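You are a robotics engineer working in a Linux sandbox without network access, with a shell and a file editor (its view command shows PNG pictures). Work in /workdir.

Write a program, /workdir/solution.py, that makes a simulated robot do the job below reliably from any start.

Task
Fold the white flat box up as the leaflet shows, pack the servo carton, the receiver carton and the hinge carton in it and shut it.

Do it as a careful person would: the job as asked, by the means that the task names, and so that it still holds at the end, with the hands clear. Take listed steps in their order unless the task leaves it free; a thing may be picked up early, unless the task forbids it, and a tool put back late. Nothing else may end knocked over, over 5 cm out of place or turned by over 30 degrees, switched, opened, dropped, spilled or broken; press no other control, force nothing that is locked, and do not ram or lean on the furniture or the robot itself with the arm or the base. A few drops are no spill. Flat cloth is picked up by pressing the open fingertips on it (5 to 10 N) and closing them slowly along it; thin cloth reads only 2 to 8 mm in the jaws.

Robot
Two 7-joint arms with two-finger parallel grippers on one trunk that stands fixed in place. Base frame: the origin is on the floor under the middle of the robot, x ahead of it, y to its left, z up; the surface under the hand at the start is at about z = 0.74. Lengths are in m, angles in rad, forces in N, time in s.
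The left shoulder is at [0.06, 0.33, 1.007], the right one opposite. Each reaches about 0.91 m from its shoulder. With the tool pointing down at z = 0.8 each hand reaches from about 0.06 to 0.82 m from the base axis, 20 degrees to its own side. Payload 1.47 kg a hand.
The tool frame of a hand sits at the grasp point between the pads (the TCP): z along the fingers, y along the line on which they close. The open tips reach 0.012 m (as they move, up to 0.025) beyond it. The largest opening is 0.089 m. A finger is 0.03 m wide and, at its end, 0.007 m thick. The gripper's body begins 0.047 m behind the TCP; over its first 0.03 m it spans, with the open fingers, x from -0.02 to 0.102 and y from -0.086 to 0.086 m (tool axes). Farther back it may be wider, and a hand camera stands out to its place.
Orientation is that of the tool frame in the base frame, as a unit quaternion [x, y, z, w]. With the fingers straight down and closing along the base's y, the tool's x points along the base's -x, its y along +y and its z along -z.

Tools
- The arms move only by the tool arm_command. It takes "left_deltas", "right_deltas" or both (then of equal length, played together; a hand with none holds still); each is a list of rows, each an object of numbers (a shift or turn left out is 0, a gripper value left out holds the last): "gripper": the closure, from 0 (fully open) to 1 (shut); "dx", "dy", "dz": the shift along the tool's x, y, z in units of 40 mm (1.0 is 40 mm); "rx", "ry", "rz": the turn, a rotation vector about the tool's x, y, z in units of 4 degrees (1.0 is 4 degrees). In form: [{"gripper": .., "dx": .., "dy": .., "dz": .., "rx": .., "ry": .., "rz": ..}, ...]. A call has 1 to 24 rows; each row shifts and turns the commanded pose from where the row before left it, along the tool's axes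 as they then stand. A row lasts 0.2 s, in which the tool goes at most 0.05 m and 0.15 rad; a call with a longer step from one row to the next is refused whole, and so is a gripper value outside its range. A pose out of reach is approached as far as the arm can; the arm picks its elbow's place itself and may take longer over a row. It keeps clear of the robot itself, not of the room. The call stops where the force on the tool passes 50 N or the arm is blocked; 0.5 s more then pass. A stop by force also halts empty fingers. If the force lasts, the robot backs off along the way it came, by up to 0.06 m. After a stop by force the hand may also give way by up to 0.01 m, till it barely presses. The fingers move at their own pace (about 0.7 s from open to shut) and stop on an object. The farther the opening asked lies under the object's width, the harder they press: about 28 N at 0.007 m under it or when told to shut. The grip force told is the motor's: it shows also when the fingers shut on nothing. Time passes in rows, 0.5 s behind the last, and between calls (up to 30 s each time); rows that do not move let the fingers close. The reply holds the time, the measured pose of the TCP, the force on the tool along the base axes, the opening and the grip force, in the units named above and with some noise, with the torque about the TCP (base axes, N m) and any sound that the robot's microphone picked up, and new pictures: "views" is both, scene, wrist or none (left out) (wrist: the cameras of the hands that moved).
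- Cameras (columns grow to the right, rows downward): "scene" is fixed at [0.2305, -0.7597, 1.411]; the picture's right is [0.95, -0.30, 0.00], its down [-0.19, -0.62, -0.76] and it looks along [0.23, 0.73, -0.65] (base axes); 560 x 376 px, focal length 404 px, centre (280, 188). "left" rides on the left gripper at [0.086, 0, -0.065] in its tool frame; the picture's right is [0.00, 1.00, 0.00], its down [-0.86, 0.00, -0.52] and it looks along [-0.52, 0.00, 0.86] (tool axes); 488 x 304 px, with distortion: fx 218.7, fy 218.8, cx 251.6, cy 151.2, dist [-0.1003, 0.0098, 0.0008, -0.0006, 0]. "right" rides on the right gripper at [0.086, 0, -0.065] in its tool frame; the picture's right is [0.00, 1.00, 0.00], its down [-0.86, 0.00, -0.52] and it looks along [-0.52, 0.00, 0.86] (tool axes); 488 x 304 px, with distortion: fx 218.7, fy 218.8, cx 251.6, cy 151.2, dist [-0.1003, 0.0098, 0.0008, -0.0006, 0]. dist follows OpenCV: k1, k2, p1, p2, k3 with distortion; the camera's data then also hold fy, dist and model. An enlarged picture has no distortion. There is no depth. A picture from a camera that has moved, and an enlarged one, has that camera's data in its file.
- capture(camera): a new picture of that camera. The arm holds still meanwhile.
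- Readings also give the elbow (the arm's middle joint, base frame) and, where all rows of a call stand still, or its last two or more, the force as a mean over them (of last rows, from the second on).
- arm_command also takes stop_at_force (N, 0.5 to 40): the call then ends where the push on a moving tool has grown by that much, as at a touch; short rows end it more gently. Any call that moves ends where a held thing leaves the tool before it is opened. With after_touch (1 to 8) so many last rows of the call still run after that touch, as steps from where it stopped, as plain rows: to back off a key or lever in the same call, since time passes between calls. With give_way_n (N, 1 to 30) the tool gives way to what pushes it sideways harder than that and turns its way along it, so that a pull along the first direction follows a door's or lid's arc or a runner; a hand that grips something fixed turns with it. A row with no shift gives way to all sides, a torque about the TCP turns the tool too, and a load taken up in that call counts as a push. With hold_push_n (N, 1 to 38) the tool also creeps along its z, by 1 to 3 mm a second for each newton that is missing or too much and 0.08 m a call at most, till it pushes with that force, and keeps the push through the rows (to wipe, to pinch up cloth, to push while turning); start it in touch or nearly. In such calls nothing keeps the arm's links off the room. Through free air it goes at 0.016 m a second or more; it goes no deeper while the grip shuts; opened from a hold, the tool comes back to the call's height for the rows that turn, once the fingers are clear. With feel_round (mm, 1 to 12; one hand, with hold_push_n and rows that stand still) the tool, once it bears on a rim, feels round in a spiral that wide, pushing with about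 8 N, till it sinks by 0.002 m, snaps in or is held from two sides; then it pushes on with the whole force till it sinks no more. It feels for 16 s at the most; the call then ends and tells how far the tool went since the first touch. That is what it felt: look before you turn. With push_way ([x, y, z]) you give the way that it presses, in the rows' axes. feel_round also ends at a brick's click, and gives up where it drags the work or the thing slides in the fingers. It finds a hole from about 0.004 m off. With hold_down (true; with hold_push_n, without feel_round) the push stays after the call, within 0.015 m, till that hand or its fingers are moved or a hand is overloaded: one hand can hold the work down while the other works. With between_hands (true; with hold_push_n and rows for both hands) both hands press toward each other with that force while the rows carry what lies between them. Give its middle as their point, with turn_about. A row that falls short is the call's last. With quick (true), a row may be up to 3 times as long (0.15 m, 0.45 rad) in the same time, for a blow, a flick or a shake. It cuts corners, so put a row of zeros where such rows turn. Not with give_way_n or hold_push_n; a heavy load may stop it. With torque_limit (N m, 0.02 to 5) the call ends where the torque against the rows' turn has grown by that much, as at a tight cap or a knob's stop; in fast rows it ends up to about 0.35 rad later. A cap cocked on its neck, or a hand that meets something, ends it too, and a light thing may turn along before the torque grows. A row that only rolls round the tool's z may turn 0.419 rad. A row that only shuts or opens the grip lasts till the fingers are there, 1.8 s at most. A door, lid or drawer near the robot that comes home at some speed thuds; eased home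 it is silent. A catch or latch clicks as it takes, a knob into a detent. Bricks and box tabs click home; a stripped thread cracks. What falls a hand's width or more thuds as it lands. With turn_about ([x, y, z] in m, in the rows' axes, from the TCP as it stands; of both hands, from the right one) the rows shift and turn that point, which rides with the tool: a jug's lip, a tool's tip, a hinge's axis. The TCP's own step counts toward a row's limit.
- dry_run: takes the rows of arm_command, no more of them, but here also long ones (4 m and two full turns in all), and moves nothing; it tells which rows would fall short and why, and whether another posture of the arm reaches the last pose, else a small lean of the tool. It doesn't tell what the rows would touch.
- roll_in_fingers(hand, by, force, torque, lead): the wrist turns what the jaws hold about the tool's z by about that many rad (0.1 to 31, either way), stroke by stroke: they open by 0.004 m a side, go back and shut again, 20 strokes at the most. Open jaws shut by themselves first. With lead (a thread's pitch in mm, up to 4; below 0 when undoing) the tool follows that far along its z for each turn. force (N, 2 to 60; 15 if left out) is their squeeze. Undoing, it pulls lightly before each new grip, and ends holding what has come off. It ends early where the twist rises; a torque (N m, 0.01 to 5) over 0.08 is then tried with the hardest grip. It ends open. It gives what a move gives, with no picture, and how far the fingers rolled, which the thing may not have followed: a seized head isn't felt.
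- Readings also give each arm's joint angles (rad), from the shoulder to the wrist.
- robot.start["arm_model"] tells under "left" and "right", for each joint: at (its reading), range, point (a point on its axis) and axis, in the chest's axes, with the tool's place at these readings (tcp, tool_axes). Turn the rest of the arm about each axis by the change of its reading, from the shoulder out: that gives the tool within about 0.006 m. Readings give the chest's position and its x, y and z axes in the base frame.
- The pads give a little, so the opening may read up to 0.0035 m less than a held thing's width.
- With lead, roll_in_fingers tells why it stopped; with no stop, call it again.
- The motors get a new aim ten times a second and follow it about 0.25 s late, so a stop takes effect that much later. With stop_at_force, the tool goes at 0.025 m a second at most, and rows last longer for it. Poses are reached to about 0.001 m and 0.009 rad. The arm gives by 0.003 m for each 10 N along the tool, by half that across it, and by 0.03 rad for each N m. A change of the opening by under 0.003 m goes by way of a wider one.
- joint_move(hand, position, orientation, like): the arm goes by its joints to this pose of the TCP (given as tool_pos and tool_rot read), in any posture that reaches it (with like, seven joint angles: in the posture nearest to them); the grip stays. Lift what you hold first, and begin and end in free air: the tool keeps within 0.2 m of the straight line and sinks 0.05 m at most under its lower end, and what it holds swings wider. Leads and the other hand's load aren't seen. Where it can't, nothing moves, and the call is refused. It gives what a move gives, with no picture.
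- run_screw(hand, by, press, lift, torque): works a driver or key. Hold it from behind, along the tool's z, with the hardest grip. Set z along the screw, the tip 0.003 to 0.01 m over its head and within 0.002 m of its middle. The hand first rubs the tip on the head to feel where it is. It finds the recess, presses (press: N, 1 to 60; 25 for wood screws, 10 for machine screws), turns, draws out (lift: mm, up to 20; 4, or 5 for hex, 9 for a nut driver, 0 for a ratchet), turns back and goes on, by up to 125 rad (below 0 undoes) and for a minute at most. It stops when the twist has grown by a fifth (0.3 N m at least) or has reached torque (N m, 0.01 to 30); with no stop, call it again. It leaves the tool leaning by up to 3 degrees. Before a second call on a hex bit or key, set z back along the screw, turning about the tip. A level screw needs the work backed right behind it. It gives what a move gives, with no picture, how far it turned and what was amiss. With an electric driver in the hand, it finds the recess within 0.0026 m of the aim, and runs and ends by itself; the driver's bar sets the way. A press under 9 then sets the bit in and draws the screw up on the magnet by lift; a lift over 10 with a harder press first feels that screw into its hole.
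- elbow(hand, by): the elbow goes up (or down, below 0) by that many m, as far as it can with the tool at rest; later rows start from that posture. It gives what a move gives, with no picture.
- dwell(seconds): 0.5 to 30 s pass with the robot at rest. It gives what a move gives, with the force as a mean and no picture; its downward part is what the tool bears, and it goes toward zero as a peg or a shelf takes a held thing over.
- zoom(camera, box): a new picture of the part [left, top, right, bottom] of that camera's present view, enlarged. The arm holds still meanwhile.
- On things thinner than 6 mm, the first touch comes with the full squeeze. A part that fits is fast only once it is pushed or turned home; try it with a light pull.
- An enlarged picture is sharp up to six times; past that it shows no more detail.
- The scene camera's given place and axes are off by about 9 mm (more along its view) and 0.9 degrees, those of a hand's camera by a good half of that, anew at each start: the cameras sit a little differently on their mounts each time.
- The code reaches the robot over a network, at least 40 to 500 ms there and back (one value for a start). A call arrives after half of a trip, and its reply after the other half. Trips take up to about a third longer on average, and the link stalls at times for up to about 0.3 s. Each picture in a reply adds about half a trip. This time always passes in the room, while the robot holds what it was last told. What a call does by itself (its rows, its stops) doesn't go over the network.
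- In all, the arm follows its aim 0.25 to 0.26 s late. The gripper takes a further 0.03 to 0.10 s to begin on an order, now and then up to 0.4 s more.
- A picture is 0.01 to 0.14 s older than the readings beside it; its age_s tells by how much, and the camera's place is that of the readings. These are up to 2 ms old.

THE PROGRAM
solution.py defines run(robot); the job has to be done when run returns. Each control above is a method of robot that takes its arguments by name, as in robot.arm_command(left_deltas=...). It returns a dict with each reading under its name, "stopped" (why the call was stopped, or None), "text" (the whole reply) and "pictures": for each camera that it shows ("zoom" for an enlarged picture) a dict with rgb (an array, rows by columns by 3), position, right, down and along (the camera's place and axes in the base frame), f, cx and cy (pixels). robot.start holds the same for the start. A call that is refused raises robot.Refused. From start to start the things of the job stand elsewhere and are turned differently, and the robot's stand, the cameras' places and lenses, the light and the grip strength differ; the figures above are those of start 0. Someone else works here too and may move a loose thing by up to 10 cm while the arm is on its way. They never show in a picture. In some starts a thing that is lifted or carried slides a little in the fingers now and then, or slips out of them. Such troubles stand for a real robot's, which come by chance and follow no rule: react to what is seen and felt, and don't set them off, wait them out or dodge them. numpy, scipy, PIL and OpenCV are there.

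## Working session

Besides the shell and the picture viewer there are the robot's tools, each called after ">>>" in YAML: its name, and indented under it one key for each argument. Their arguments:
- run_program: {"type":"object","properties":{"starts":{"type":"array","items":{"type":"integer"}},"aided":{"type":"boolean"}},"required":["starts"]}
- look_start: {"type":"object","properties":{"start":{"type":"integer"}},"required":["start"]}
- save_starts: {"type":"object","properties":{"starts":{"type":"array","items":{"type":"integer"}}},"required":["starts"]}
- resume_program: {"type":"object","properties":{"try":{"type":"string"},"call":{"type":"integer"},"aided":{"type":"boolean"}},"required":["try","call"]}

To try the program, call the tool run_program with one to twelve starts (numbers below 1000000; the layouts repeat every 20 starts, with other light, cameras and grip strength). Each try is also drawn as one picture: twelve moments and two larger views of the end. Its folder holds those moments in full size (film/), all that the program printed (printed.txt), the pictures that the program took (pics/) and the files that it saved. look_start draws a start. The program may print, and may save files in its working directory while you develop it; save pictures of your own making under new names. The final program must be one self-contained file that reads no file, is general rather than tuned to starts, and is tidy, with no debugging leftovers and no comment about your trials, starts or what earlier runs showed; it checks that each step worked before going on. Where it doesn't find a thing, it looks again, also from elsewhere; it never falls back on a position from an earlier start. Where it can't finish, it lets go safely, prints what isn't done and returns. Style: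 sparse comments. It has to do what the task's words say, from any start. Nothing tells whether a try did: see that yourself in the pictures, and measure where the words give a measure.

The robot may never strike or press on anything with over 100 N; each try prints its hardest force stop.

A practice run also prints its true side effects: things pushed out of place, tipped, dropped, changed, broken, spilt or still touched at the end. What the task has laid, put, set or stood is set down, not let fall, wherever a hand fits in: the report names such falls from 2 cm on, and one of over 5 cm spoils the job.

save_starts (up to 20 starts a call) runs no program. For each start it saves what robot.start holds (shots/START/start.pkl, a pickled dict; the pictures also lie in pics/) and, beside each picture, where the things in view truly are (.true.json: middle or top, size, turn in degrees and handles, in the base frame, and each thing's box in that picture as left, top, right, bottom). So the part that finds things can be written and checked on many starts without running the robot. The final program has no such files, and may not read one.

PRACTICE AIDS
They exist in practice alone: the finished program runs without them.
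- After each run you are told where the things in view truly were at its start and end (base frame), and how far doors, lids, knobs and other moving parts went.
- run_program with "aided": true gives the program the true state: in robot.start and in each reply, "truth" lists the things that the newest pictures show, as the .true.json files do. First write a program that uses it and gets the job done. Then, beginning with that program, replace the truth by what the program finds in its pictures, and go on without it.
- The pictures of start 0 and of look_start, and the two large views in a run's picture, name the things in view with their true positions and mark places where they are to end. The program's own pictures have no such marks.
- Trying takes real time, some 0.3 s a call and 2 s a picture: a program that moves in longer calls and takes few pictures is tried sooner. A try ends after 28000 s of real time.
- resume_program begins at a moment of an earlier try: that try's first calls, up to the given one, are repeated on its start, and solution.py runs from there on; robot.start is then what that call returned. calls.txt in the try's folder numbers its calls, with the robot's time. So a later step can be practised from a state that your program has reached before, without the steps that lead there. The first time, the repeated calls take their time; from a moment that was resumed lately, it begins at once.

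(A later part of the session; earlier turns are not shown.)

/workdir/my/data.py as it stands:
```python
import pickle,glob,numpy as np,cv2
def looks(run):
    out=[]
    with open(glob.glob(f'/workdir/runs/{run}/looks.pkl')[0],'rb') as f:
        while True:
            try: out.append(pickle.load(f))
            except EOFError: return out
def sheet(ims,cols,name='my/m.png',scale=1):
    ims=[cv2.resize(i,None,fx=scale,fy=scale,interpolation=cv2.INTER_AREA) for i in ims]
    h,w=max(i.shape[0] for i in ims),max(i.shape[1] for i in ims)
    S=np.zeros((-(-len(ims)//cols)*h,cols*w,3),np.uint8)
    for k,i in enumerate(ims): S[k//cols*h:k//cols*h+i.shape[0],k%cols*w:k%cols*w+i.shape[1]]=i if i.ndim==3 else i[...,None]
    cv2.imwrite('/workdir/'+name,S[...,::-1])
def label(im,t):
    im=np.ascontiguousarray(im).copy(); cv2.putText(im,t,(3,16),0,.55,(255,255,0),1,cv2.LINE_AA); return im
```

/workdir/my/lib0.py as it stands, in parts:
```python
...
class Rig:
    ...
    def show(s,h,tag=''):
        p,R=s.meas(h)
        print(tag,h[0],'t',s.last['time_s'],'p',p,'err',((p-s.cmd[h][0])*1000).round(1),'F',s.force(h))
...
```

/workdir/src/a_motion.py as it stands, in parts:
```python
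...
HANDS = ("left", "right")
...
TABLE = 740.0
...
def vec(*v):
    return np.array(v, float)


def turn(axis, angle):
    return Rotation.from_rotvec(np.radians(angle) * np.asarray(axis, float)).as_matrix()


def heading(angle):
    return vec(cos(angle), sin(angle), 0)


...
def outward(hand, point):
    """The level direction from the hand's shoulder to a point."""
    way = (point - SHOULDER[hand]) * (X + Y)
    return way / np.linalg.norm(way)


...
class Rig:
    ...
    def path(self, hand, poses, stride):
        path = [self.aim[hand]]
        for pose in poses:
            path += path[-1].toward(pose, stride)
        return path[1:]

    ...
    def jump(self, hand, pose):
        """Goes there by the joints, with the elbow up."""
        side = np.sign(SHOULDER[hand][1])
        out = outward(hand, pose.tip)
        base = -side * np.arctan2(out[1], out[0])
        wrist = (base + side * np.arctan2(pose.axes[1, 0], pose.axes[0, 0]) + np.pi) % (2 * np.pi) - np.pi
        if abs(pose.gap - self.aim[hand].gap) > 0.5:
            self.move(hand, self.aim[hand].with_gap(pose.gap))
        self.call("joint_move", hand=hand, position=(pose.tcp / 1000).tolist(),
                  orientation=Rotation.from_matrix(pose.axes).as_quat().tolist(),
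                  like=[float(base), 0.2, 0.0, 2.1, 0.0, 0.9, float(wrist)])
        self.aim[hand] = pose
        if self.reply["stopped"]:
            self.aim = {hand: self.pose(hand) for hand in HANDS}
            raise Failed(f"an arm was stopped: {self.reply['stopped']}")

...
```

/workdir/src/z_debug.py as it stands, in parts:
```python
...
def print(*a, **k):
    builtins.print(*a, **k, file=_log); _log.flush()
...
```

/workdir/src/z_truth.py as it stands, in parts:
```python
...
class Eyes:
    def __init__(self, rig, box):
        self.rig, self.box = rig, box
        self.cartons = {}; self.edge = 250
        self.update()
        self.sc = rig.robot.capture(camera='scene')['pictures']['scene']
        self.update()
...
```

View /workdir/my/m.png

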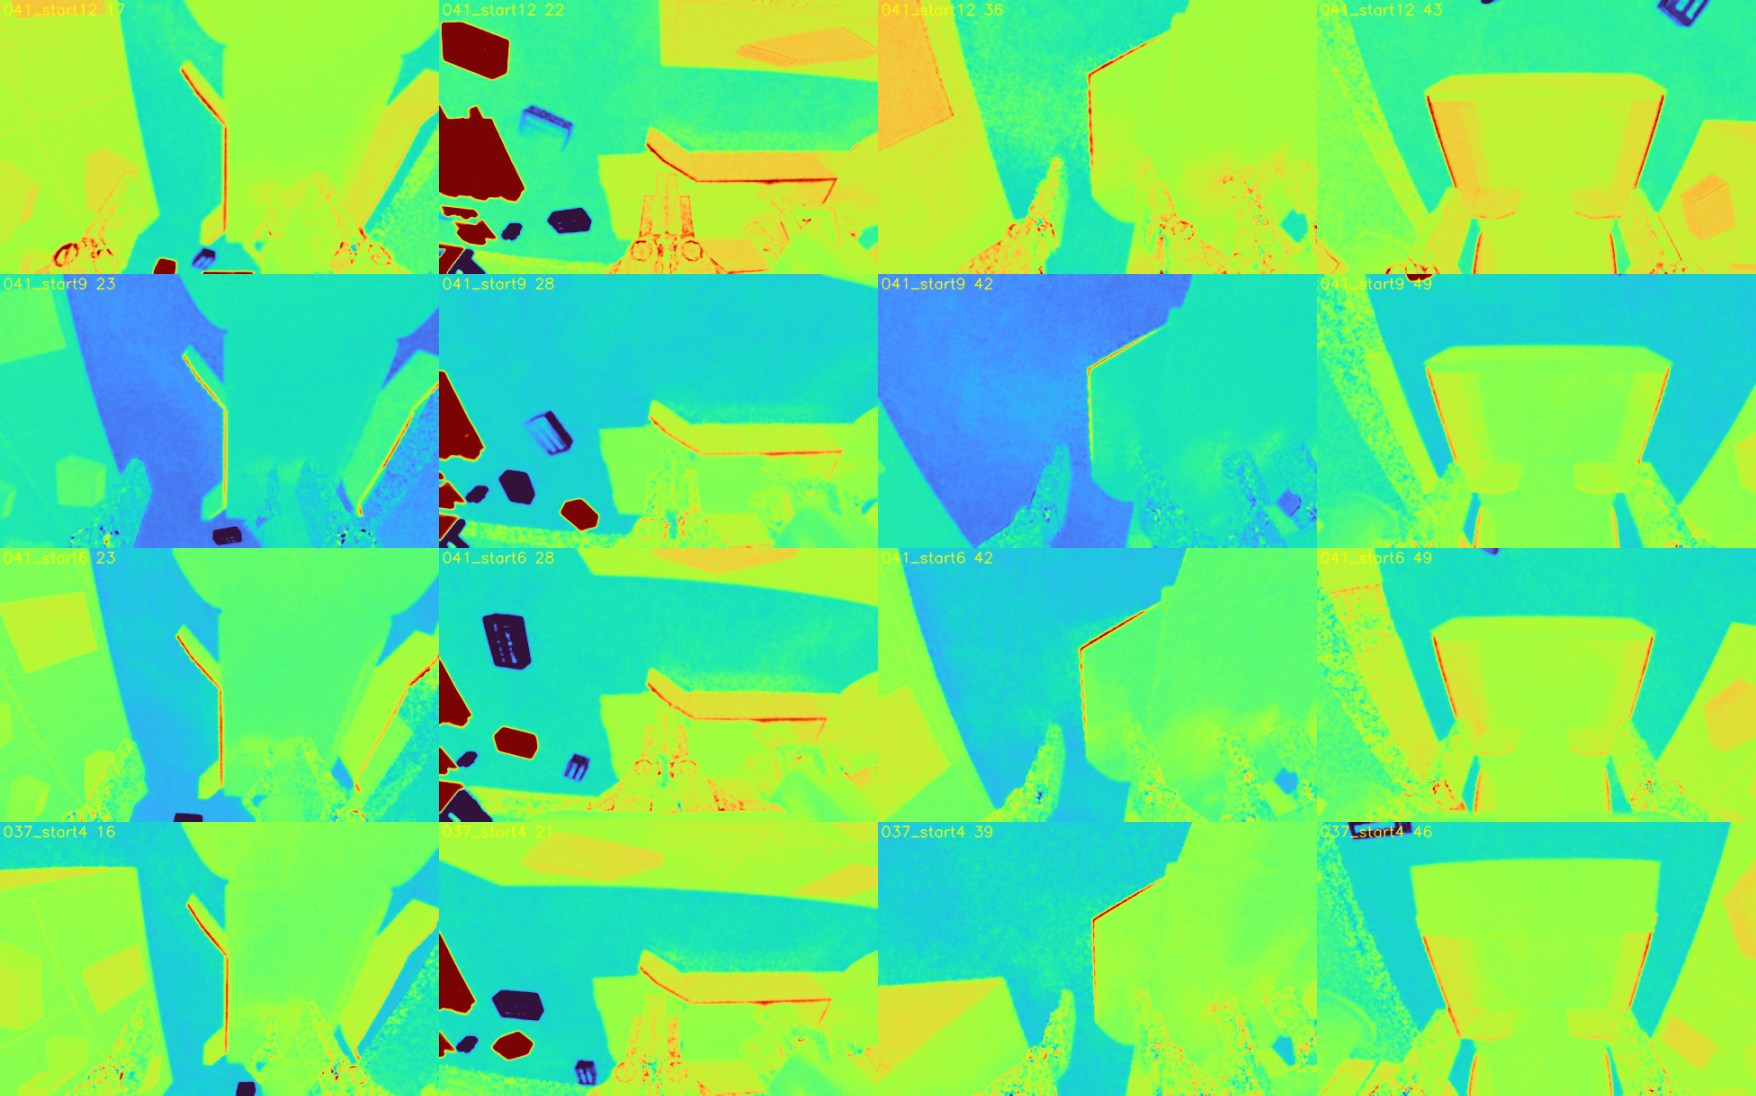

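```bash
cd /workdir
cat > src/b_vision.py <<'E'


def mirrored(*half):
    return [*half, *[(-x, y) for x, y in half[::-1]]]


def cut_pattern():
    """For each panel: its parent, the heading and distance of its crease, and its flat outline."""
    panels = {
        "floor": (None, 0, 0, mirrored((96.5, -81.7), (96.5, 81.7))),
        "front": ("floor", 90, 81.7, mirrored((96.5, 81.7), (96.5, 134.7))),
        "top": ("front", 90, 134.7, mirrored((93, 134.7), (93, 141.4))),
        "inner": ("top", 90, 141.4, mirrored((93, 141.4), (90.5, 191), (70, 191), (68, 193.7), (35, 193.7), (33, 191))),
        "back": ("floor", -90, 81.7, mirrored((96.5, -134.5), (96.5, -81.7))),
        "lid": ("back", -90, 134.5, mirrored((92.6, -287.4), (92.6, -134.5))),
        "flap": ("lid", -90, 287.4, mirrored((75, -331.5), (87, -287.4)))}
    side = np.array([(96.5, -78.3), (150, -78.3), (150, 78.3), (96.5, 78.3)])
    ear = np.array([(99.3, 78.3), (148, 78.3), (148, 118), (137.5, 137.5), (99.3, 137.5)])
    wing = np.array([(92.6, -280), (137.5, -262), (137.5, -189), (128, -172), (119.5, -158), (110, -148),
                     (101, -142.5), (92.6, -141)])
    for sx in (-1, 1):
        panels["side", sx] = ("floor", 90 - 90 * sx, 96.5, (side * (sx, 1))[::sx])
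        panels["wing", sx] = ("lid", 90 - 90 * sx, 92.6, (wing * (sx, 1))[::sx])
        for sy in (-1, 1):
            panels["ear", sx, sy] = (("side", sx), 90 * sy, 78.3, (ear * (sx, sy))[::sx * sy])
    return panels


class Box:
    """Where the box lies, and how far each crease is bent."""

    def __init__(self):
        self.panels = cut_pattern()
        self.origin, self.yaw = vec(0, 0, TABLE), 0.0
        self.bend = dict.fromkeys(self.panels, 0.0)
        self.slack = dict.fromkeys(self.panels, 0.2)
        self.sheet = np.full((1400, 1400), 255, np.uint8)
        rim = []
        for k, (*_, outline) in enumerate(self.panels.values()):
            corners = np.c_[outline, np.zeros(len(outline))]
            cv2.fillPoly(self.sheet, [np.round(2 * corners[:, :2] + 700).astype(np.int32)], k)
            for a, b in zip(corners, np.roll(corners, -1, 0)):
                length = np.linalg.norm(b - a)
                n = int(length / 5)
                rim += [(k, a + (b - a) * (i + 0.5) / n, np.cross(b - a, Z) / length) for i in range(n)]
        self.owner, self.rim, self.outward = map(np.array, zip(*rim))
        self.cut = self.panel_at(self.rim + self.outward) == 255

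    @property
    def axes(self):
        return turn(Z, self.yaw)

    def place(self, point):
        return self.origin + point @ self.axes.T

    def expect(self, panel, bend, slack=12.0):
        self.bend[panel], self.slack[panel] = bend, slack

    def panel_at(self, flat):
        cell = np.clip(np.round(2 * flat[:, :2] + 700), 0, 1399).astype(int)
        return self.sheet[cell[:, 1], cell[:, 0]]

    @property
    def state(self):
        return np.r_[self.origin[:2], self.yaw, list(self.bend.values())]

    @state.setter
    def state(self, values):
        self.origin, self.yaw = vec(*values[:2], TABLE), values[2]
        self.bend = dict(zip(self.panels, values[3:]))

    def frames(self, state):
        """The rotations and shifts that take the panels from the flat pattern into the room."""
        frames = {"floor": (turn(Z, state[2]), vec(*state[:2], TABLE + 1.5))}
        for (name, (parent, out, distance, _)), bend in zip(self.panels.items(), state[3:]):
            if parent:
                axes, shift = frames[parent]
                bent = axes @ turn(heading(out - 90), bend)
                frames[name] = bent, shift + (axes - bent) @ heading(out) * distance
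        return [np.array(part) for part in zip(*frames.values())]

    def nearest_card(self, eye, points):
        """How far toward each rim point, as a fraction, a ray first meets another panel."""
        nearest = np.full(len(points), np.inf)
        for k, (axes, shift) in enumerate(zip(*self.frames(self.state))):
            start, rays = (eye - shift) @ axes, (points - eye) @ axes
            share = -start[2] / (rays[:, 2] + 1e-9)
            hit = (self.panel_at(start + share[:, None] * rays) == k) & (share > 0) & (self.owner != k)
            nearest[hit] = np.minimum(nearest, share)[hit]
        return nearest

    def edges(self, eye):
        """What shows from there: the outline against the table, and raised cut edges seen face on.

        Gives each point's panel, its flat place, the direction across the edge and its kind."""
        axes, shift = (part[self.owner] for part in self.frames(self.state))
        points = np.einsum("nij,nj->ni", axes, self.rim) + shift
        sight = np.einsum("nji,nj->ni", axes, points - eye)
        ahead = np.sum(sight * self.outward, 1)
        across = (self.outward * sight[:, 2:] - Z * ahead[:, None]) * np.sign(sight[:, 2:])
        across /= np.linalg.norm(across, axis=1, keepdims=True) + 1e-9
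        aside = np.einsum("nij,nj->ni", axes, across)
        outline = np.all([np.isinf(self.nearest_card(eye, points + d * aside)) for d in (1.0, 3.5, 7.0)], 0)
        ridge = (self.cut & (ahead < 0) & (np.abs(across[:, 2]) > 0.65) & (points[:, 2] > TABLE + 10)
                 & (self.nearest_card(eye, points) > 0.997))
        brink = self.rim + 1.5 * np.where(self.cut[:, None], Z * np.sign(across), across)
        index = np.r_[np.flatnonzero(outline), np.flatnonzero(ridge)]
        return (self.owner[index], np.vstack([brink[outline], self.rim[ridge]]), aside[index],
                np.arange(len(index)) >= outline.sum())


class View:
    """A picture from a hand's camera. Card is warmer in colour than the table, however it is lit."""

    def __init__(self, hand, picture, mount, table=None):
        self.hand, self.picture, self.mount = hand, picture, mount
        self.position = 1000 * vec(*picture["position"])
        self.axes = np.array([picture[key] for key in ("right", "down", "along")], float).T
        self.rgb = cv2.GaussianBlur(np.asarray(picture["rgb"], np.float32), (0, 0), 0.8) + 2
        warmth, light = np.log(self.rgb[..., 0] / self.rgb[..., 2]), self.rgb.max(2)
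        if table is None:
            lit = light > 0.4 * np.percentile(light, 90)
            level = np.percentile(warmth[lit], 10)
            for _ in range(4):
                near = lit & (np.abs(warmth - level) < 0.045)
                level = np.median(warmth[near])
            table = level, np.median(light[near])
        self.table = table
        self.warmth = np.where(light > 248, np.maximum(warmth - table[0], 0.15), warmth - table[0]).astype("f4")
        self.light = (light / table[1]).astype("f4")

    @property
    def eye(self):
        return self.position + self.axes @ self.mount[:3]

    def project(self, points, mount=None):
        mount, lens = self.mount if mount is None else mount, self.picture
        local = ((points - self.position) @ self.axes - mount[:3]) @ turn(mount[3:], 1)
        depth = np.maximum(local[..., 2], 1)
        x, y = local[..., 0] / depth, local[..., 1] / depth
        k1, k2, p1, p2, k3 = lens.get("dist", np.zeros(5))
        r2 = x * x + y * y
        gain = 1 + r2 * (k1 + r2 * (k2 + r2 * k3)) + 2 * (p1 * y + p2 * x)
        return np.stack([lens["cx"] + lens["f"] * (x * gain + p2 * r2),
                         lens["cy"] + lens.get("fy", lens["f"]) * (y * gain + p1 * r2)], -1)

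    @staticmethod
    def sample(image, pixels):
        return cv2.remap(image, np.clip(pixels, -9, 9999).astype("f4"), None, cv2.INTER_LINEAR, borderValue=np.nan)

    def search(self, pixels, normals, ridge, reach):
        """How far along each normal the edge really lies, and whether the place is open to view."""
        offsets = np.arange(-reach - 5, reach + 6)
        lines = pixels[:, None] + offsets[:, None] * normals[:, None]
        along = normals[:, None, ::-1] * (1, -1)
        warmth, light = (np.mean([self.sample(image, lines + d * along) for d in (-1.5, 0, 1.5)], 0)
                         for image in (self.warmth, self.light))

        def at(values, d):
            return values[:, 4 + d:values.shape[1] - 4 + d]

        glow = warmth * light
        step = (at(glow, -1) - at(glow, 1)) / at(light, -3)
        is_step = ((at(warmth, -3) > at(warmth, 3) + 0.06) & (at(warmth, 3) < 0.11) & (at(warmth, -3) > 0.07)
                   & (at(warmth, 3) > -0.1) & (at(light, -4) > 0.45))
        crest = at(warmth, 0) - np.maximum(at(warmth, -4), at(warmth, 4))
        is_crest = (crest > 0.04) & (at(warmth, 0) > 0.2) & (np.minimum(at(light, -4), at(light, 4)) > 0.3)
        shape = np.where(ridge[:, None], at(warmth, 0), at(glow, -1) - at(glow, 1))
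        strength = np.where(ridge[:, None], crest * is_crest, step * is_step)[:, 1:-1]
        before, here, after = shape[:, :-2], shape[:, 1:-1], shape[:, 2:]
        with np.errstate(all="ignore"):
            place = offsets[5:-5] + 0.5 * (before - after) / (before - 2 * here + after)
        peak = (here > before) & (here >= after) & (strength > 0.015)
        score = np.where(peak, np.minimum(strength, 0.1) / (1 + (2 * offsets[5:-5] / reach) ** 2), 0)
        best = np.arange(len(pixels)), score.argmax(1)
        return np.where(score[best] > 0, place[best], np.nan), light[:, reach + 1:reach + 10].min(1) > 0.42


class Eyes:
    """Keeps the box's model in line with what the hands' cameras show."""

    def __init__(self, rig, box):
        self.rig, self.box = rig, box
        self.mounts = {hand: np.zeros(6) for hand in HANDS}
        self.tables = {}

    def view(self, hand, picture):
        view = View(hand, picture, self.mounts[hand], self.tables.get(hand))
        self.tables[hand] = view.table
        return view

    def look(self, hand):
        return self.view(hand, self.rig.robot.capture(camera=hand)["pictures"][hand])

    def scan(self, view, span, twist):
        """Tries the box's outline at every place and turn near its supposed one."""
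        box = self.box
        owner, flat, aside, ridge = box.edges(view.eye)
        axes, shift = (part[owner] for part in box.frames(box.state))
        points = (np.einsum("nij,nj->ni", axes, flat) + shift - box.origin)[~ridge][::4]
        aside = aside[~ridge][::4]
        card = cv2.blur(((view.warmth > 0.08) & (view.light > 0.55)).astype("f4"), (3, 3))
        grid = np.stack(np.meshgrid(*[np.arange(-s, s + 1, 10) for s in span], [0]), -1).reshape(-1, 1, 3) + box.origin
        best = -np.inf, box.origin, box.yaw
        for yaw in np.arange(-twist, twist + 1, 3):
            inside, outside = (np.nan_to_num(view.sample(card, view.project(grid + (points + d * aside) @ turn(Z, yaw).T)),
                                             nan=float(d > 0)) for d in (-8, 8))
            score = np.sum(inside * (1 - outside), 1)
            if score.max() > best[0]:
                best = score.max(), grid[score.argmax(), 0], box.yaw + yaw
        _, box.origin, box.yaw = best

    def fit(self, views, drift=5.0, calibrate=False):
        """Fits the box, and if asked the cameras' mounts. Gives the share of its edges that were found."""
        box, n = self.box, len(self.box.state)
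        prior = np.r_[box.state, *self.mounts.values()]
        spread = np.r_[drift, drift, drift / 3, list(box.slack.values()), np.tile([5, 5, 8, 0.6, 0.6, 0.6], 2) * calibrate]
        free, values = np.flatnonzero(spread > 0.25), prior.copy()

        def points(values, owner, flat):
            axes, shift = (part[owner] for part in box.frames(values[:n]))
            return np.einsum("nij,nj->ni", axes, flat) + shift

        def misses(values):
            mounts = dict(zip(HANDS, values[n:].reshape(2, 6)))
            return np.concatenate([np.sum((view.project(points(values, *model), mounts[view.hand]) - target) * normal, 1)
                                   for view, model, target, normal in matches])

        for reach in (26, 18, 12, 7, 4, 4):
            matches, open_to_view = [], []
            for view in views:
                owner, flat, aside, ridge = box.edges(view.eye)
                spots = points(values, owner, flat)
                pixels = view.project(spots)
                along = view.project(spots + np.cross(aside, spots - view.eye) / 300) - pixels
                normals = along[:, ::-1] * (-1, 1) / (np.linalg.norm(along, axis=1, keepdims=True) + 1e-9)
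                offset, clear = view.search(pixels, normals, ridge, reach)
                seen = np.isfinite(offset)
                matches.append((view, (owner[seen], flat[seen]), (pixels + offset[:, None] * normals)[seen], normals[seen]))
                open_to_view.append(seen | clear)
                view.debug = pixels, normals, offset, clear, ridge, owner, flat, spots
            miss = misses(values)
            slopes = np.stack([(misses(values + 0.01 * np.eye(len(values))[k]) - miss) / 0.01 for k in free], 1)
            change, stiff = np.zeros(len(free)), np.diag(spread[free] ** -2.0)
            for width in np.geomspace(reach / 2, max(reach / 6, 0.8), 6):
                weight = 0.25 / (1 + ((miss + slopes @ change) / width) ** 2) ** 2
                normal = slopes.T @ (weight[:, None] * slopes) + stiff
                change = np.linalg.solve(normal, stiff @ (prior - values)[free] - slopes.T @ (weight * miss))
            values[free] += change
            box.state = values[:n]
            for hand, mount in zip(HANDS, values[n:].reshape(2, 6)):
                self.mounts[hand][:] = mount
        spread[free] = np.sqrt(np.diag(np.linalg.inv(normal)))
        self.doubt = dict(zip(["x", "y", "yaw", *box.panels], spread))
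        found = np.sum(np.abs(miss + slopes @ change) < 2)
        return found / max(np.concatenate(open_to_view).sum(), 40)
E
cat > my/ev.py <<'E'
import sys,time; sys.path.insert(0,'/workdir/my')
from data import *
exec(open('/workdir/src/a_motion.py').read()+open('/workdir/src/b_vision.py').read())
np.set_printoptions(suppress=True,precision=1,linewidth=200)
ABB={'fw':'front','wt':'top','iw':'inner','bw':'back','l':'lid','lf':'flap','ls':('side',1),'rs':('side',-1),'llw':('wing',1),'rlw':('wing',-1),'lfe':('ear',1,1),'lbe':('ear',1,-1),'rfe':('ear',-1,1),'rbe':('ear',-1,-1)}
def pic(l): return l['reply']['pictures'][l['hand']]
def draw(v,t='',s=2):
    im=cv2.resize(v.picture['rgb'],None,fx=s,fy=s,interpolation=cv2.INTER_CUBIC)
    px,n,off,clear,ridge=v.debug[:5]
    for p,nn,o,c,r in zip(px,n,off,clear,ridge):
        if not(0<p[0]<488 and 0<p[1]<304): continue
        q=tuple(np.round((p+.5)*s-.5).astype(int).tolist())
        col=((0,255,255) if r else (0,255,0)) if abs(o)<2 else (255,0,0) if c or np.isfinite(o) else (0,0,255)
        cv2.circle(im,q,1,col,-1)
    return label(im,t)
def calibrated(L,n=8):
    box=Box(); e=Eyes(None,box); V=[e.view(l['hand'],pic(l)) for l in L[:n]]
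    box.origin=vec(430,-150,TABLE); t=time.time(); e.scan(V[1],(180,220),45); s0=box.state[:3]-L[0]['box']; t1=time.time()
    q1=e.fit(V[1:2],15); s1=box.state[:3]-L[0]['box']
    q=e.fit(V,15,True)
    print('scan',s0,'fit',s1,round(q1,2),'cal',box.state[:3]-L[0]['box'],round(q,2),{h:m.round(2) for h,m in e.mounts.items()},round(t1-t,1),round(time.time()-t1,1))
    return box,e,V
if __name__=='__main__':
    for run in sys.argv[1:]:
        box,e,V=calibrated(looks(run))
    sheet([draw(v) for v in V[:6]],2)
E
python3 my/ev.py 041_start0 041_start6 041_start9 037_start4 041_start12
```

```text
scan [ 3. -5. -2.] fit [ 5.2 -1.2 -0.8] 0.8 cal [ 0.9  0.2 -0. ] 0.88 {'left': array([ 4.2, -4.9, -5.5, -0.1,  0. , -0.3]), 'right': array([-1.2, -1.7, -8.4,  0.1,  0.2, -0.4])} 1.1 1.0
scan [12.  -9.   1.9] fit [ 12.9 -11.3   0.2] 0.86 cal [ 1.   0.  -0.1] 0.89 {'left': array([ -0.7,   1.8, -13.2,  -0.5,   0.5,  -0.4]), 'right': array([ 4.2, -5. , -4.8,  0.8,  0.8,  0.3])} 1.1 1.0
scan [ 8. -2.  0.] fit [ 5.6 -2.4 -0.4] 0.94 cal [0.4 0.3 0.2] 0.91 {'left': array([-2.8, -2.4,  3.5,  0.2, -0.1, -0.2]), 'right': array([-0. , -3.2, -5.5,  0. ,  0.5, -0.4])} 0.8 0.7
scan [ 6. -2.  0.] fit [10.5 -7.1 -0.1] 0.43 cal [ 0.7 -0.1  0.4] 0.94 {'left': array([ 5.9, -3.3, -0.1,  0. ,  0.1,  0.1]), 'right': array([ -2.4,  -3. , -17.1,  -0.1,   0.8,  -0.1])} 1.0 0.7
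scan [-8.  -5.   0.6] fit [-4.7 -3.1 -0.2] 0.94 cal [ 0.2  0.8 -0. ] 0.92 {'left': array([ 0.3, -4.5, -0.9, -0.1, -0.3, -0.5]), 'right': array([ 1.2,  4.8,  2.8,  0.1,  0.3, -0.1])} 1.1 1.0
```

View /workdir/my/m.png

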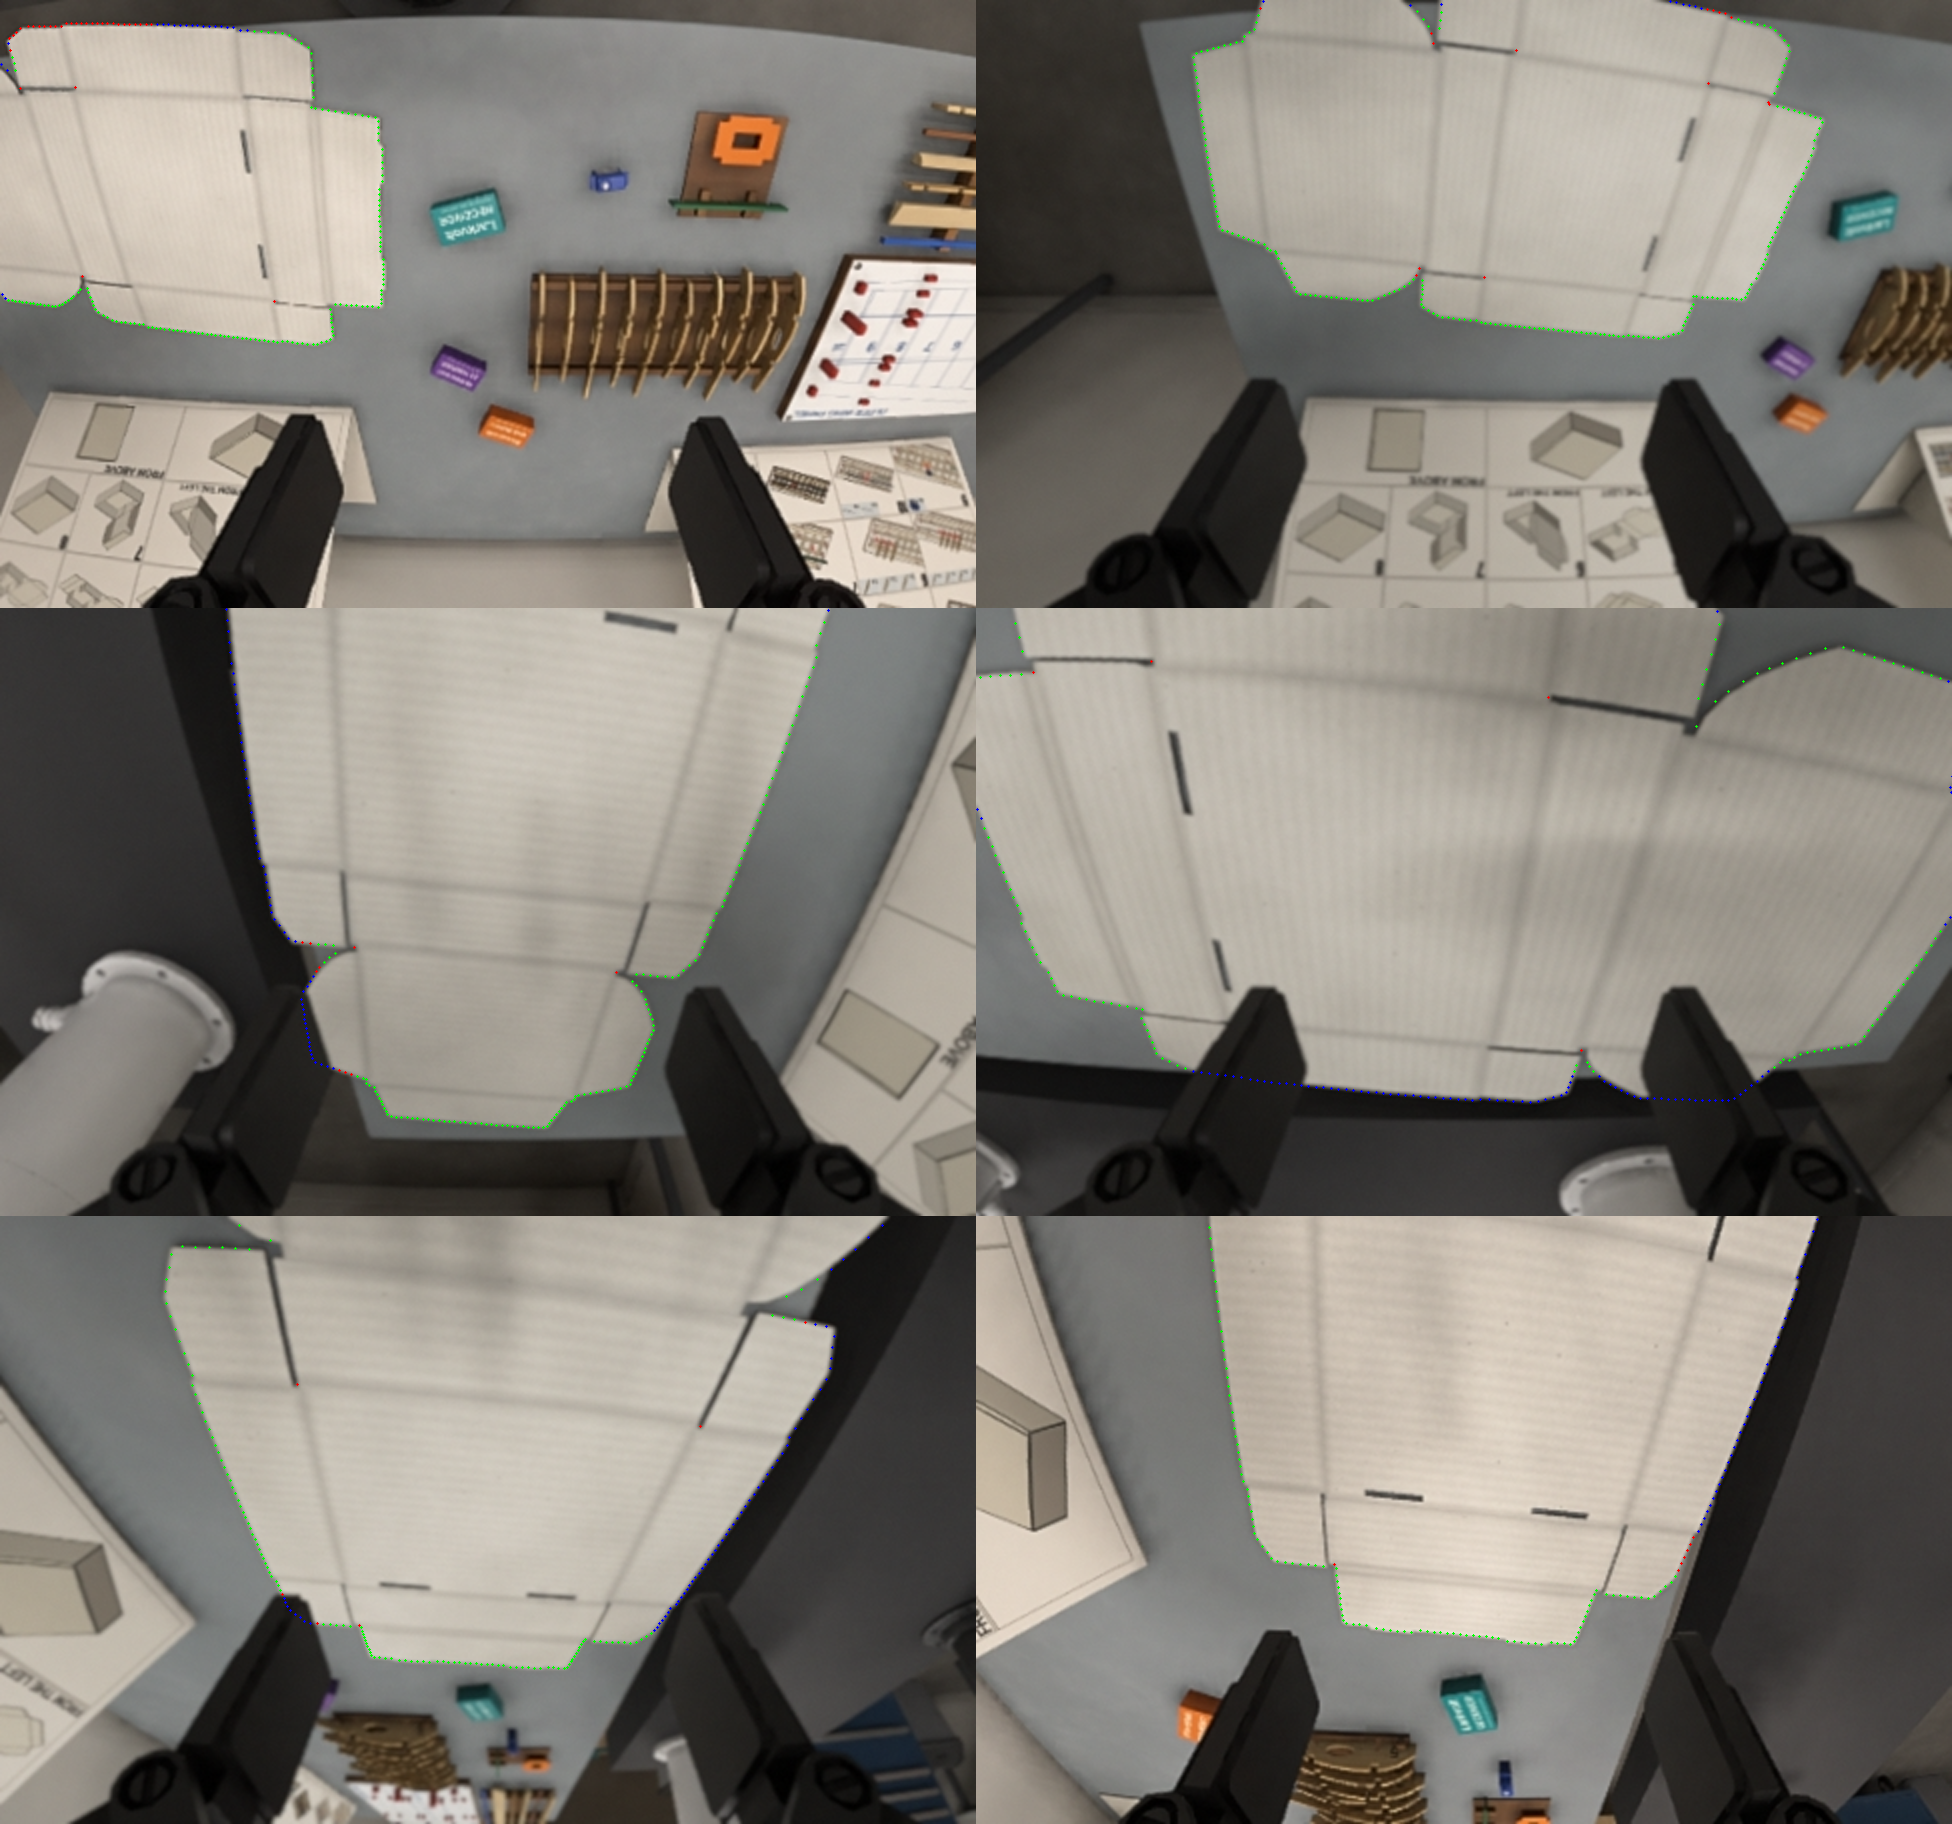

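```bash
cd /workdir && cat > my/resid.py <<'E'
from ev import *
import collections
acc=collections.defaultdict(list)
for run in '041_start0 041_start6 041_start9 037_start4 041_start12'.split():
    box,e,V=calibrated(looks(run)); names=list(box.panels); rms=[]
    for v in V:
        px,n,off,clear,ridge,owner,flat,spots=v.debug; rms.append(np.sqrt(np.mean(off[np.abs(off)<2]**2)))
        if v in V[:2]: continue
        for i in np.flatnonzero(np.isfinite(off)):
            k=np.argmin(np.linalg.norm(box.rim[:,:2]-flat[i,:2],axis=1)+99*(box.owner!=owner[i])); o=box.outward[k]
            g=(v.project(spots[i]+box.axes@o)-px[i])@n[i]
            nm=names[owner[i]]; f=flat[i].copy(); o=o.copy()
            if f[0]<0: f[0]*=-1; o[0]*=-1
            if nm[0]=='ear' and f[1]<0: f[1]*=-1; o[1]*=-1
            nm=nm if isinstance(nm,str) else nm[0]
            if g>.5: acc[nm,int(round(np.degrees(np.arctan2(o[1],o[0])))),int(round(f[:2]@o[:2]))].append((off[i]/g,f[2],f[:2]@[-o[1],o[0]],g))
    print(np.array(rms).round(2).tolist())
for k,v in sorted(acc.items()):
    v=np.array(v); top=v[v[:,1]>0]; bot=v[v[:,1]<0]
    if len(top)<8: continue
    lo,hi=np.percentile(top[:,2],[30,70])
    print(k,len(top),'%.2f'%np.median(top[:,0]),'ends %.2f %.2f'%(np.median(top[top[:,2]<=lo,0]),np.median(top[top[:,2]>=hi,0])),'| cut visible',len(bot),'%.2f'%np.median(bot[:,0]) if len(bot) else '')
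E
python3 my/resid.py | cut -c1-120
```

```text
scan [ 3. -5. -2.] fit [ 5.2 -1.2 -0.8] 0.8 cal [ 0.9  0.2 -0. ] 0.88 {'left': array([ 4.2, -4.9, -5.5, -0.1,  0. , -0.3
[0.39, 0.5, 0.5, 0.67, 0.42, 0.64, 0.8, 0.47]
scan [12.  -9.   1.9] fit [ 12.9 -11.3   0.2] 0.86 cal [ 1.   0.  -0.1] 0.89 {'left': array([ -0.7,   1.8, -13.2,  -0.5,
[0.42, 0.45, 0.3, 0.78, 0.31, 0.42, 0.59, 0.39]
scan [ 8. -2.  0.] fit [ 5.6 -2.4 -0.4] 0.94 cal [0.4 0.3 0.2] 0.91 {'left': array([-2.8, -2.4,  3.5,  0.2, -0.1, -0.2])
[0.34, 0.69, 0.38, 0.54, 0.25, 0.49, 0.66, 0.44]
scan [ 6. -2.  0.] fit [10.5 -7.1 -0.1] 0.43 cal [ 0.7 -0.1  0.4] 0.94 {'left': array([ 5.9, -3.3, -0.1,  0. ,  0.1,  0.
[0.3, 0.49, 0.3, 0.67, 0.41, 0.41, 0.55, 0.4]
scan [-8.  -5.   0.6] fit [-4.7 -3.1 -0.2] 0.94 cal [ 0.2  0.8 -0. ] 0.92 {'left': array([ 0.3, -4.5, -0.9, -0.1, -0.3, 
[0.42, 0.43, 0.28, 0.57, 0.39, 0.37, 0.81, 0.44]
('ear', 0, 148) 373 -0.14 ends -0.13 -0.15 | cut visible 0 
('ear', 28, 186) 146 0.23 ends 0.13 0.47 | cut visible 0 
('ear', 90, 138) 308 0.45 ends 0.50 0.38 | cut visible 98 0.17
('flap', -90, 332) 9 0.21 ends 0.17 0.45 | cut visible 0 
('flap', -15, 159) 17 1.21 ends 1.28 1.18 | cut visible 0 
('front', 90, 135) 15 0.45 ends 0.45 0.45 | cut visible 0 
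('inner', 3, 100) 248 0.60 ends 0.69 0.44 | cut visible 62 0.35
('inner', 90, 191) 178 1.13 ends 1.26 1.04 | cut visible 0 
('inner', 90, 194) 101 1.28 ends 1.41 1.10 | cut visible 0 
('lid', 0, 93) 25 0.19 ends -0.09 0.51 | cut visible 0 
('side', 0, 150) 1051 -0.26 ends -0.25 -0.31 | cut visible 0 
('top', 0, 93) 27 0.44 ends 0.44 0.44 | cut visible 2 0.57
('wing', -68, 294) 35 2.19 ends 2.07 2.05 | cut visible 0 
('wing', 0, 138) 138 -0.11 ends -0.07 -0.14 | cut visible 0 
('wing', 29, 28) 37 -0.52 ends -0.92 -0.16 | cut visible 38 -0.76
('wing', 31, 20) 38 -0.43 ends -0.33 -0.85 | cut visible 49 -1.06
('wing', 44, -22) 30 -0.97 ends -0.95 -0.98 | cut visible 33 -1.36
('wing', 59, -69) 20 -0.83 ends -0.89 -0.70 | cut visible 22 -1.36
```

```bash
cd /workdir && python3 - <<'E'
s=open('src/b_vision.py').read()
s=s.replace('mirrored((93, 134.7), (93, 141.4))','mirrored((93.5, 134.7), (93.5, 141.4))')
s=s.replace('mirrored((93, 141.4), (90.5, 191), (70, 191), (68, 193.7), (35, 193.7), (33, 191))','mirrored((93.5, 141.4), (91, 192), (70, 192), (68, 195), (35, 195), (33, 192))')
s=s.replace('mirrored((75, -331.5), (87, -287.4))','mirrored((76, -331.7), (88, -287.4))')
s=s.replace('(137.5, 137.5), (99.3, 137.5)','(137.5, 138), (99.3, 138)').replace('(150, -78.3), (150, 78.3)','(149.8, -78.3), (149.8, 78.3)')
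s=s.replace('''[(92.6, -280), (137.5, -262), (137.5, -189), (128, -172), (119.5, -158), (110, -148),
                     (101, -142.5), (92.6, -141)]''','''[(92.6, -282.2), (137.5, -264.2), (137.5, -190.5), (128, -172.3), (119, -158.7), (110, -149.2),
                     (101, -143.4), (92.6, -141.5)]''')
open('src/b_vision.py','w').write(s)
E
cat > my/ev2.py <<'E'
from ev import *
import collections
rng=np.random.default_rng(0)
def setup(box,l,noise=1):
    tr={ABB[k]:float(v) for k,v in l['seen'].items() if k in ABB}
    latched=tr.get('top',0)>75
    for p in box.panels:
        t=tr.get(p,0); loose=abs(t)>4 and not(latched and (p in('front','inner','top') or p[0]=='side' or p[0]=='ear' and p[2]>0))
        box.expect(p,t+(rng.uniform(-8,8)*noise if loose else 0),12 if loose else .2)
    box.origin=vec(*l['box'][:2],TABLE)+np.r_[rng.uniform(-6,6,2),0]*noise; box.yaw=l['box'][2]+rng.uniform(-2,2)*noise
    return tr
if __name__=='__main__':
    R=collections.defaultdict(list); acc=collections.defaultdict(list)
    for run in sys.argv[1:]:
        L=looks(run); box,e,V=calibrated(L); cnt=collections.Counter(); ims=[]; names=list(box.panels)
        for k,l in list(enumerate(L))[8:]:
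            if l['tag']=='pack': continue
            tr=setup(box,l); v=e.view(l['hand'],pic(l)); q=e.fit([v])
            cnt[l['tag']]+=1; key=l['tag'][-28:],cnt[l['tag']] if 'square' not in l['tag'] else (cnt[l['tag']]-1)%3
            err=box.state[:3]-l['box']; A={a:box.bend[p]-tr[p] for a,p in ABB.items() if box.slack[p]>1 and e.doubt[p]<2.5}
            R[key].append((err,q,[e.doubt[a] for a in('x','y','yaw')],A,k))
            ims.append(draw(v,f'{k} {err} {q:.2f}',1))
            px,n,off,clear,ridge,owner,flat,spots=v.debug; F=box.frames(box.state)[0]
            for i in np.flatnonzero(np.isfinite(off)):
                kk=np.argmin(np.linalg.norm(box.rim[:,:2]-flat[i,:2],axis=1)+99*(box.owner!=owner[i])); o=box.outward[kk].copy(); nm=names[owner[i]]; f=box.rim[kk].copy()
                if f[0]<0: f[0]*=-1; o[0]*=-1
                if nm[0]=='ear' and f[1]<0: f[1]*=-1; o[1]*=-1
                nm=nm if isinstance(nm,str) else nm[0]
                acc[nm,int(round(np.degrees(np.arctan2(o[1],o[0])))),int(round(f[:2]@o[:2])),'ridge' if ridge[i] else 'flat' if F[owner[i]][2,2]>.99 else 'up'].append(off[i]*np.linalg.norm(spots[i]-v.eye)/230)
        pickle.dump(ims,open(f'/tmp/{run}.ims','wb'))
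    for key,v in R.items():
        E=np.array([x[0] for x in v]); worst={}
        for x in v:
            for a,d in x[3].items():
                if abs(d)>=abs(worst.get(a,0)): worst[a]=round(d)
        print(v[-1][4],key[0],'mean',E.mean(0),'max',np.abs(E).max(0),'sd',np.mean([x[2] for x in v],0),'q%.2f'%min(x[1] for x in v),' '.join(f'{a}{d:+d}' for a,d in worst.items()))
    print([(k,round(float(np.median(v)),1)) for k,v in sorted(acc.items()) if len(v)>60 and abs(np.median(v))>.35])
E
python3 my/ev2.py 041_start0 041_start6 041_start9 041_start12 | cut -c1-900 | sed 's/{.left.*//'
```

```text
scan [ 3. -5. -2.] fit [ 6.6 -0.  -1. ] 0.75 cal [0.8 0.1 0.1] 0.89 
scan [12.  -9.  -1.1] fit [ 13.  -11.4   0.2] 0.86 cal [ 0.9 -0.1 -0.1] 0.89 
scan [ 8. -2.  0.] fit [ 6.  -2.7 -0.5] 0.94 cal [0.5 0.3 0.1] 0.91 
scan [-8.  -5.   0.6] fit [-4.6 -3.  -0.2] 0.94 cal [0.5 0.6 0. ] 0.92 
8 fold/square_up mean [0.8 0.5 0.1] max [0.9 1.  0.3] sd [0.4 0.3 0.2] q0.80 
9 fold/square_up mean [-0.1 -0.2  0.1] max [0.6 0.8 0.2] sd [0.3 0.5 0.1] q0.73 
10 fold/square_up mean [0.7 0.4 0.1] max [1.3 0.7 0.2] sd [0.4 0.3 0.2] q0.89 
11 fold/hold/hover mean [ 0.3  0.3 -0.1] max [1.  0.8 0.2] sd [0.3 1.2 0.2] q0.92 
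12 fold/raise_side/raise_panel mean [0.7 0.7 0.1] max [1.5 1.3 0.2] sd [0.3 1.  0.2] q0.72 
13 fold/raise_side/raise_panel mean [1.4 1.7 0. ] max [1.9 3.5 0.4] sd [0.7 1.4 0.2] q0.98 rs-1
14 fold/inspect/hover mean [0.9 0.5 0.2] max [1.  1.4 0.7] sd [0.3 0.4 0.1] q0.90 rs+1 rfe-1 rbe+0
15 fold/raise_side/raise_panel mean [0.7 0.5 0.3] max [1.1 0.9 0.6] sd [0.3 1.  0.2] q0.55 rs-1
16 fold/raise_side/raise_panel mean [-0.1  1.6  0.2] max [0.3 2.4 0.4] sd [0.7 1.5 0.2] q0.95 ls-1
17 fold/inspect/hover mean [ 0.1 -0.1  0.1] max [0.8 0.8 0.4] sd [0.3 0.5 0.1] q0.82 ls-1 rs+2 lfe-1 lbe+1 rfe+1 rbe-3
18 fold/fold_ear/hover mean [-0.6  0.2 -0. ] max [1.1 1.1 0.2] sd [0.4 0.5 0.1] q0.78 ls-2 lfe+2 lbe+1 rs+1
19 fold/fold_ear/hover mean [-0.1  0.8  0.2] max [0.5 1.4 0.4] sd [0.5 0.6 0.1] q0.89 rs+1 rfe+1 rbe-1
20 fold/inspect/hover mean [ 0.7  0.5 -0. ] max [0.9 1.2 0.2] sd [0.4 0.4 0.1] q0.88 ls+1 rs+1 lbe-1 rbe-1 lfe+4 rfe+1
21 fold/hold/hover mean [ 1.1  0.7 -0.1] max [1.2 1.  0.3] sd [0.5 0.3 0.2] q0.83 ls+1 rs-1 lfe-1 lbe-1 rbe-2 rfe+3
22 fold/fold_ear/hover mean [-0.4  0.5 -0.1] max [1.1 1.  0.3] sd [0.3 0.5 0.2] q0.74 ls-2 lfe-1 rbe-1
23 fold/fold_ear/hover mean [0.1 0.7 0.2] max [0.2 1.3 0.4] sd [0.7 0.6 0.2] q0.98 rs+1 rfe-1
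24 fold/inspect/hover mean [0.3 0.3 0.1] max [0.4 1.2 0.3] sd [0.4 0.3 0.1] q0.86 ls+1 rs+1 lfe+1 rfe+1
25 rease_inner_wall/raise_panel mean [1.6 0.1 0.5] max [4.8 1.  1.5] sd [0.6 0.4 0.2] q0.71 ls+4 rs-1 lfe+3 rfe-2
26 rease_inner_wall/raise_panel mean [ 1.5 -0.1  0.4] max [2.4 0.6 0.5] sd [0.6 0.4 0.2] q0.83 iw+2 ls+3 rs-1 rfe+1
27 fold/roll_front/hover mean [-0.6  0.4  0.2] max [0.9 2.8 0.3] sd [0.5 0.7 0.1] q0.74 ls-2 rs-1 lfe+2 rfe+4 iw+1
28 fold/roll_front mean [ 0.2 -0.9  0.1] max [0.6 1.1 0.4] sd [0.4 0.4 0.2] q0.83 fw+1 ls+0 lfe-1 rfe-1 iw-1 rs+1
29 /roll_front/nudge_side/hover mean [-2.6 -1.6  1.7] max [2.6 1.6 1.7] sd [0.3 0.7 0.3] q0.87 fw-2 ls-5 rs+3 lbe+0
30 /roll_front/nudge_side/hover mean [-0.2  0.   0.1] max [0.2 0.  0.1] sd [0.6 0.7 0.2] q0.95 fw+1 ls+0 rs-1 lbe-1 rbe-1
31 /roll_front/nudge_side/hover mean [-2.7 -1.6  0.9] max [2.7 1.6 0.9] sd [0.3 0.6 0.3] q0.89 fw-1 ls-2 rs+2 lbe+0
29 fold/inspect/hover mean [ 0.6 -1.3  0. ] max [1.1 1.7 0.1] sd [0.3 0.3 0.2] q0.81 
30 fold/shift/hover mean [ 0.6 -0.5  0.1] max [0.8 0.7 0.2] sd [0.2 0.2 0.1] q0.83 lbe+1 rbe+1
31 fold_lid/hold/hover mean [-1.   0.5  0.3] max [1.5 1.2 0.6] sd [1.2 0.4 0.3] q0.99 
32 d_lid/raise_wing/raise_panel mean [0.7 0.6 0. ] max [1.1 1.4 0.1] sd [0.3 0.4 0.1] q0.76 
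33 d_lid/raise_wing/raise_panel mean [0.3 1.8 0.3] max [0.6 2.5 0.4] sd [0.5 0.4 0.1] q0.90 rlw-1
34 fold_lid/inspect/hover mean [ 0.1 -0.   0.2] max [0.2 1.1 0.3] sd [0.5 0.3 0.2] q0.82 rlw+1
35 d_lid/raise_wing/raise_panel mean [-0.5  0.4  0.1] max [0.8 0.8 0.2] sd [0.3 0.4 0.1] q0.77 rlw+2
36 d_lid/raise_wing/raise_panel mean [ 0.   1.1 -0.1] max [0.5 1.4 0.2] sd [0.6 0.5 0.2] q0.86 llw-1
37 fold_lid/inspect/hover mean [-0.3 -0.2  0. ] max [0.7 0.5 0.1] sd [0.6 0.4 0.2] q0.87 llw-1 rlw+3
38 d_lid/raise_flap/raise_panel mean [-0.4 -0.8  0.1] max [0.8 1.  0.2] sd [0.6 0.3 0.2] q0.76 llw-1 rlw+3
39 d_lid/raise_flap/raise_panel mean [-0.2  0.3 -0.1] max [0.4 0.7 0.1] sd [0.9 0.5 0.2] q0.96 lf-3 llw-1
40 fold_lid/hold/hover mean [ 0.1 -0.1  0. ] max [0.4 0.6 0.1] sd [0.2 1.1 0.2] q0.85 llw+0 rlw+1
41 fold_lid/raise_back/hover mean [0.3 0.6 0. ] max [0.5 1.1 0.1] sd [0.4 0.8 0.1] q0.66 lf-2 llw-1 rlw+4
42 fold_lid/raise_back mean [0.7 1.3 0.1] max [0.9 1.6 0.3] sd [0.3 0.7 0.1] q0.72 bw-1 lf-1 llw-1 rlw+1 lbe-3 rbe-2
43 fold_lid/inspect/hover mean [ 0.1 -0.7  0.2] max [0.5 1.2 0.2] sd [0.2 0.2 0.2] q0.90 
56 pack/inspect/hover mean [ 0.1 -0.5  0.2] max [0.6 1.1 0.3] sd [0.2 0.2 0.2] q0.91 
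57 shut/press_front/hover mean [-0.1 -0.7  0.2] max [0.6 1.4 0.2] sd [0.3 0.3 0.2] q0.68 bw-1 llw-3 rlw-3
58 shut mean [ 1.4 -0.9  0.5] max [3.6 2.2 0.8] sd [0.7 0.5 0.5] q0.61 
59 shut mean [ 0.3 -1.4  0.2] max [1.1 1.8 0.2] sd [0.8 0.5 0.4] q0.56 
60 shut/inspect/hover mean [ 0.4 -0.8  0.2] max [0.5 1.3 0.4] sd [0.4 0.3 0.2] q0.93 bw+1
61 shut/hover mean [ 0.1 -0.5  0.3] max [0.3 1.6 0.6] sd [0.5 0.8 0.5] q0.41 bw+46 l-49
62 shut/inspect/hover mean [-0.7 -0.   0.1] max [1.1 0.2 0.3] sd [0.2 0.3 0.2] q0.81 bw+0 l-1 lbe-10 rbe-10
[(('back', 0, 96, 'up'), 0.6), (('ear', -90, -78, 'up'), -0.5), (('front', 0, 96, 'flat'), 1.5), (('front', 0, 96, 'up'), 1.7), (('side', 90, 78, 'up'), -0.8), (('wing', -68, 296, 'up'), -0.4)]
```

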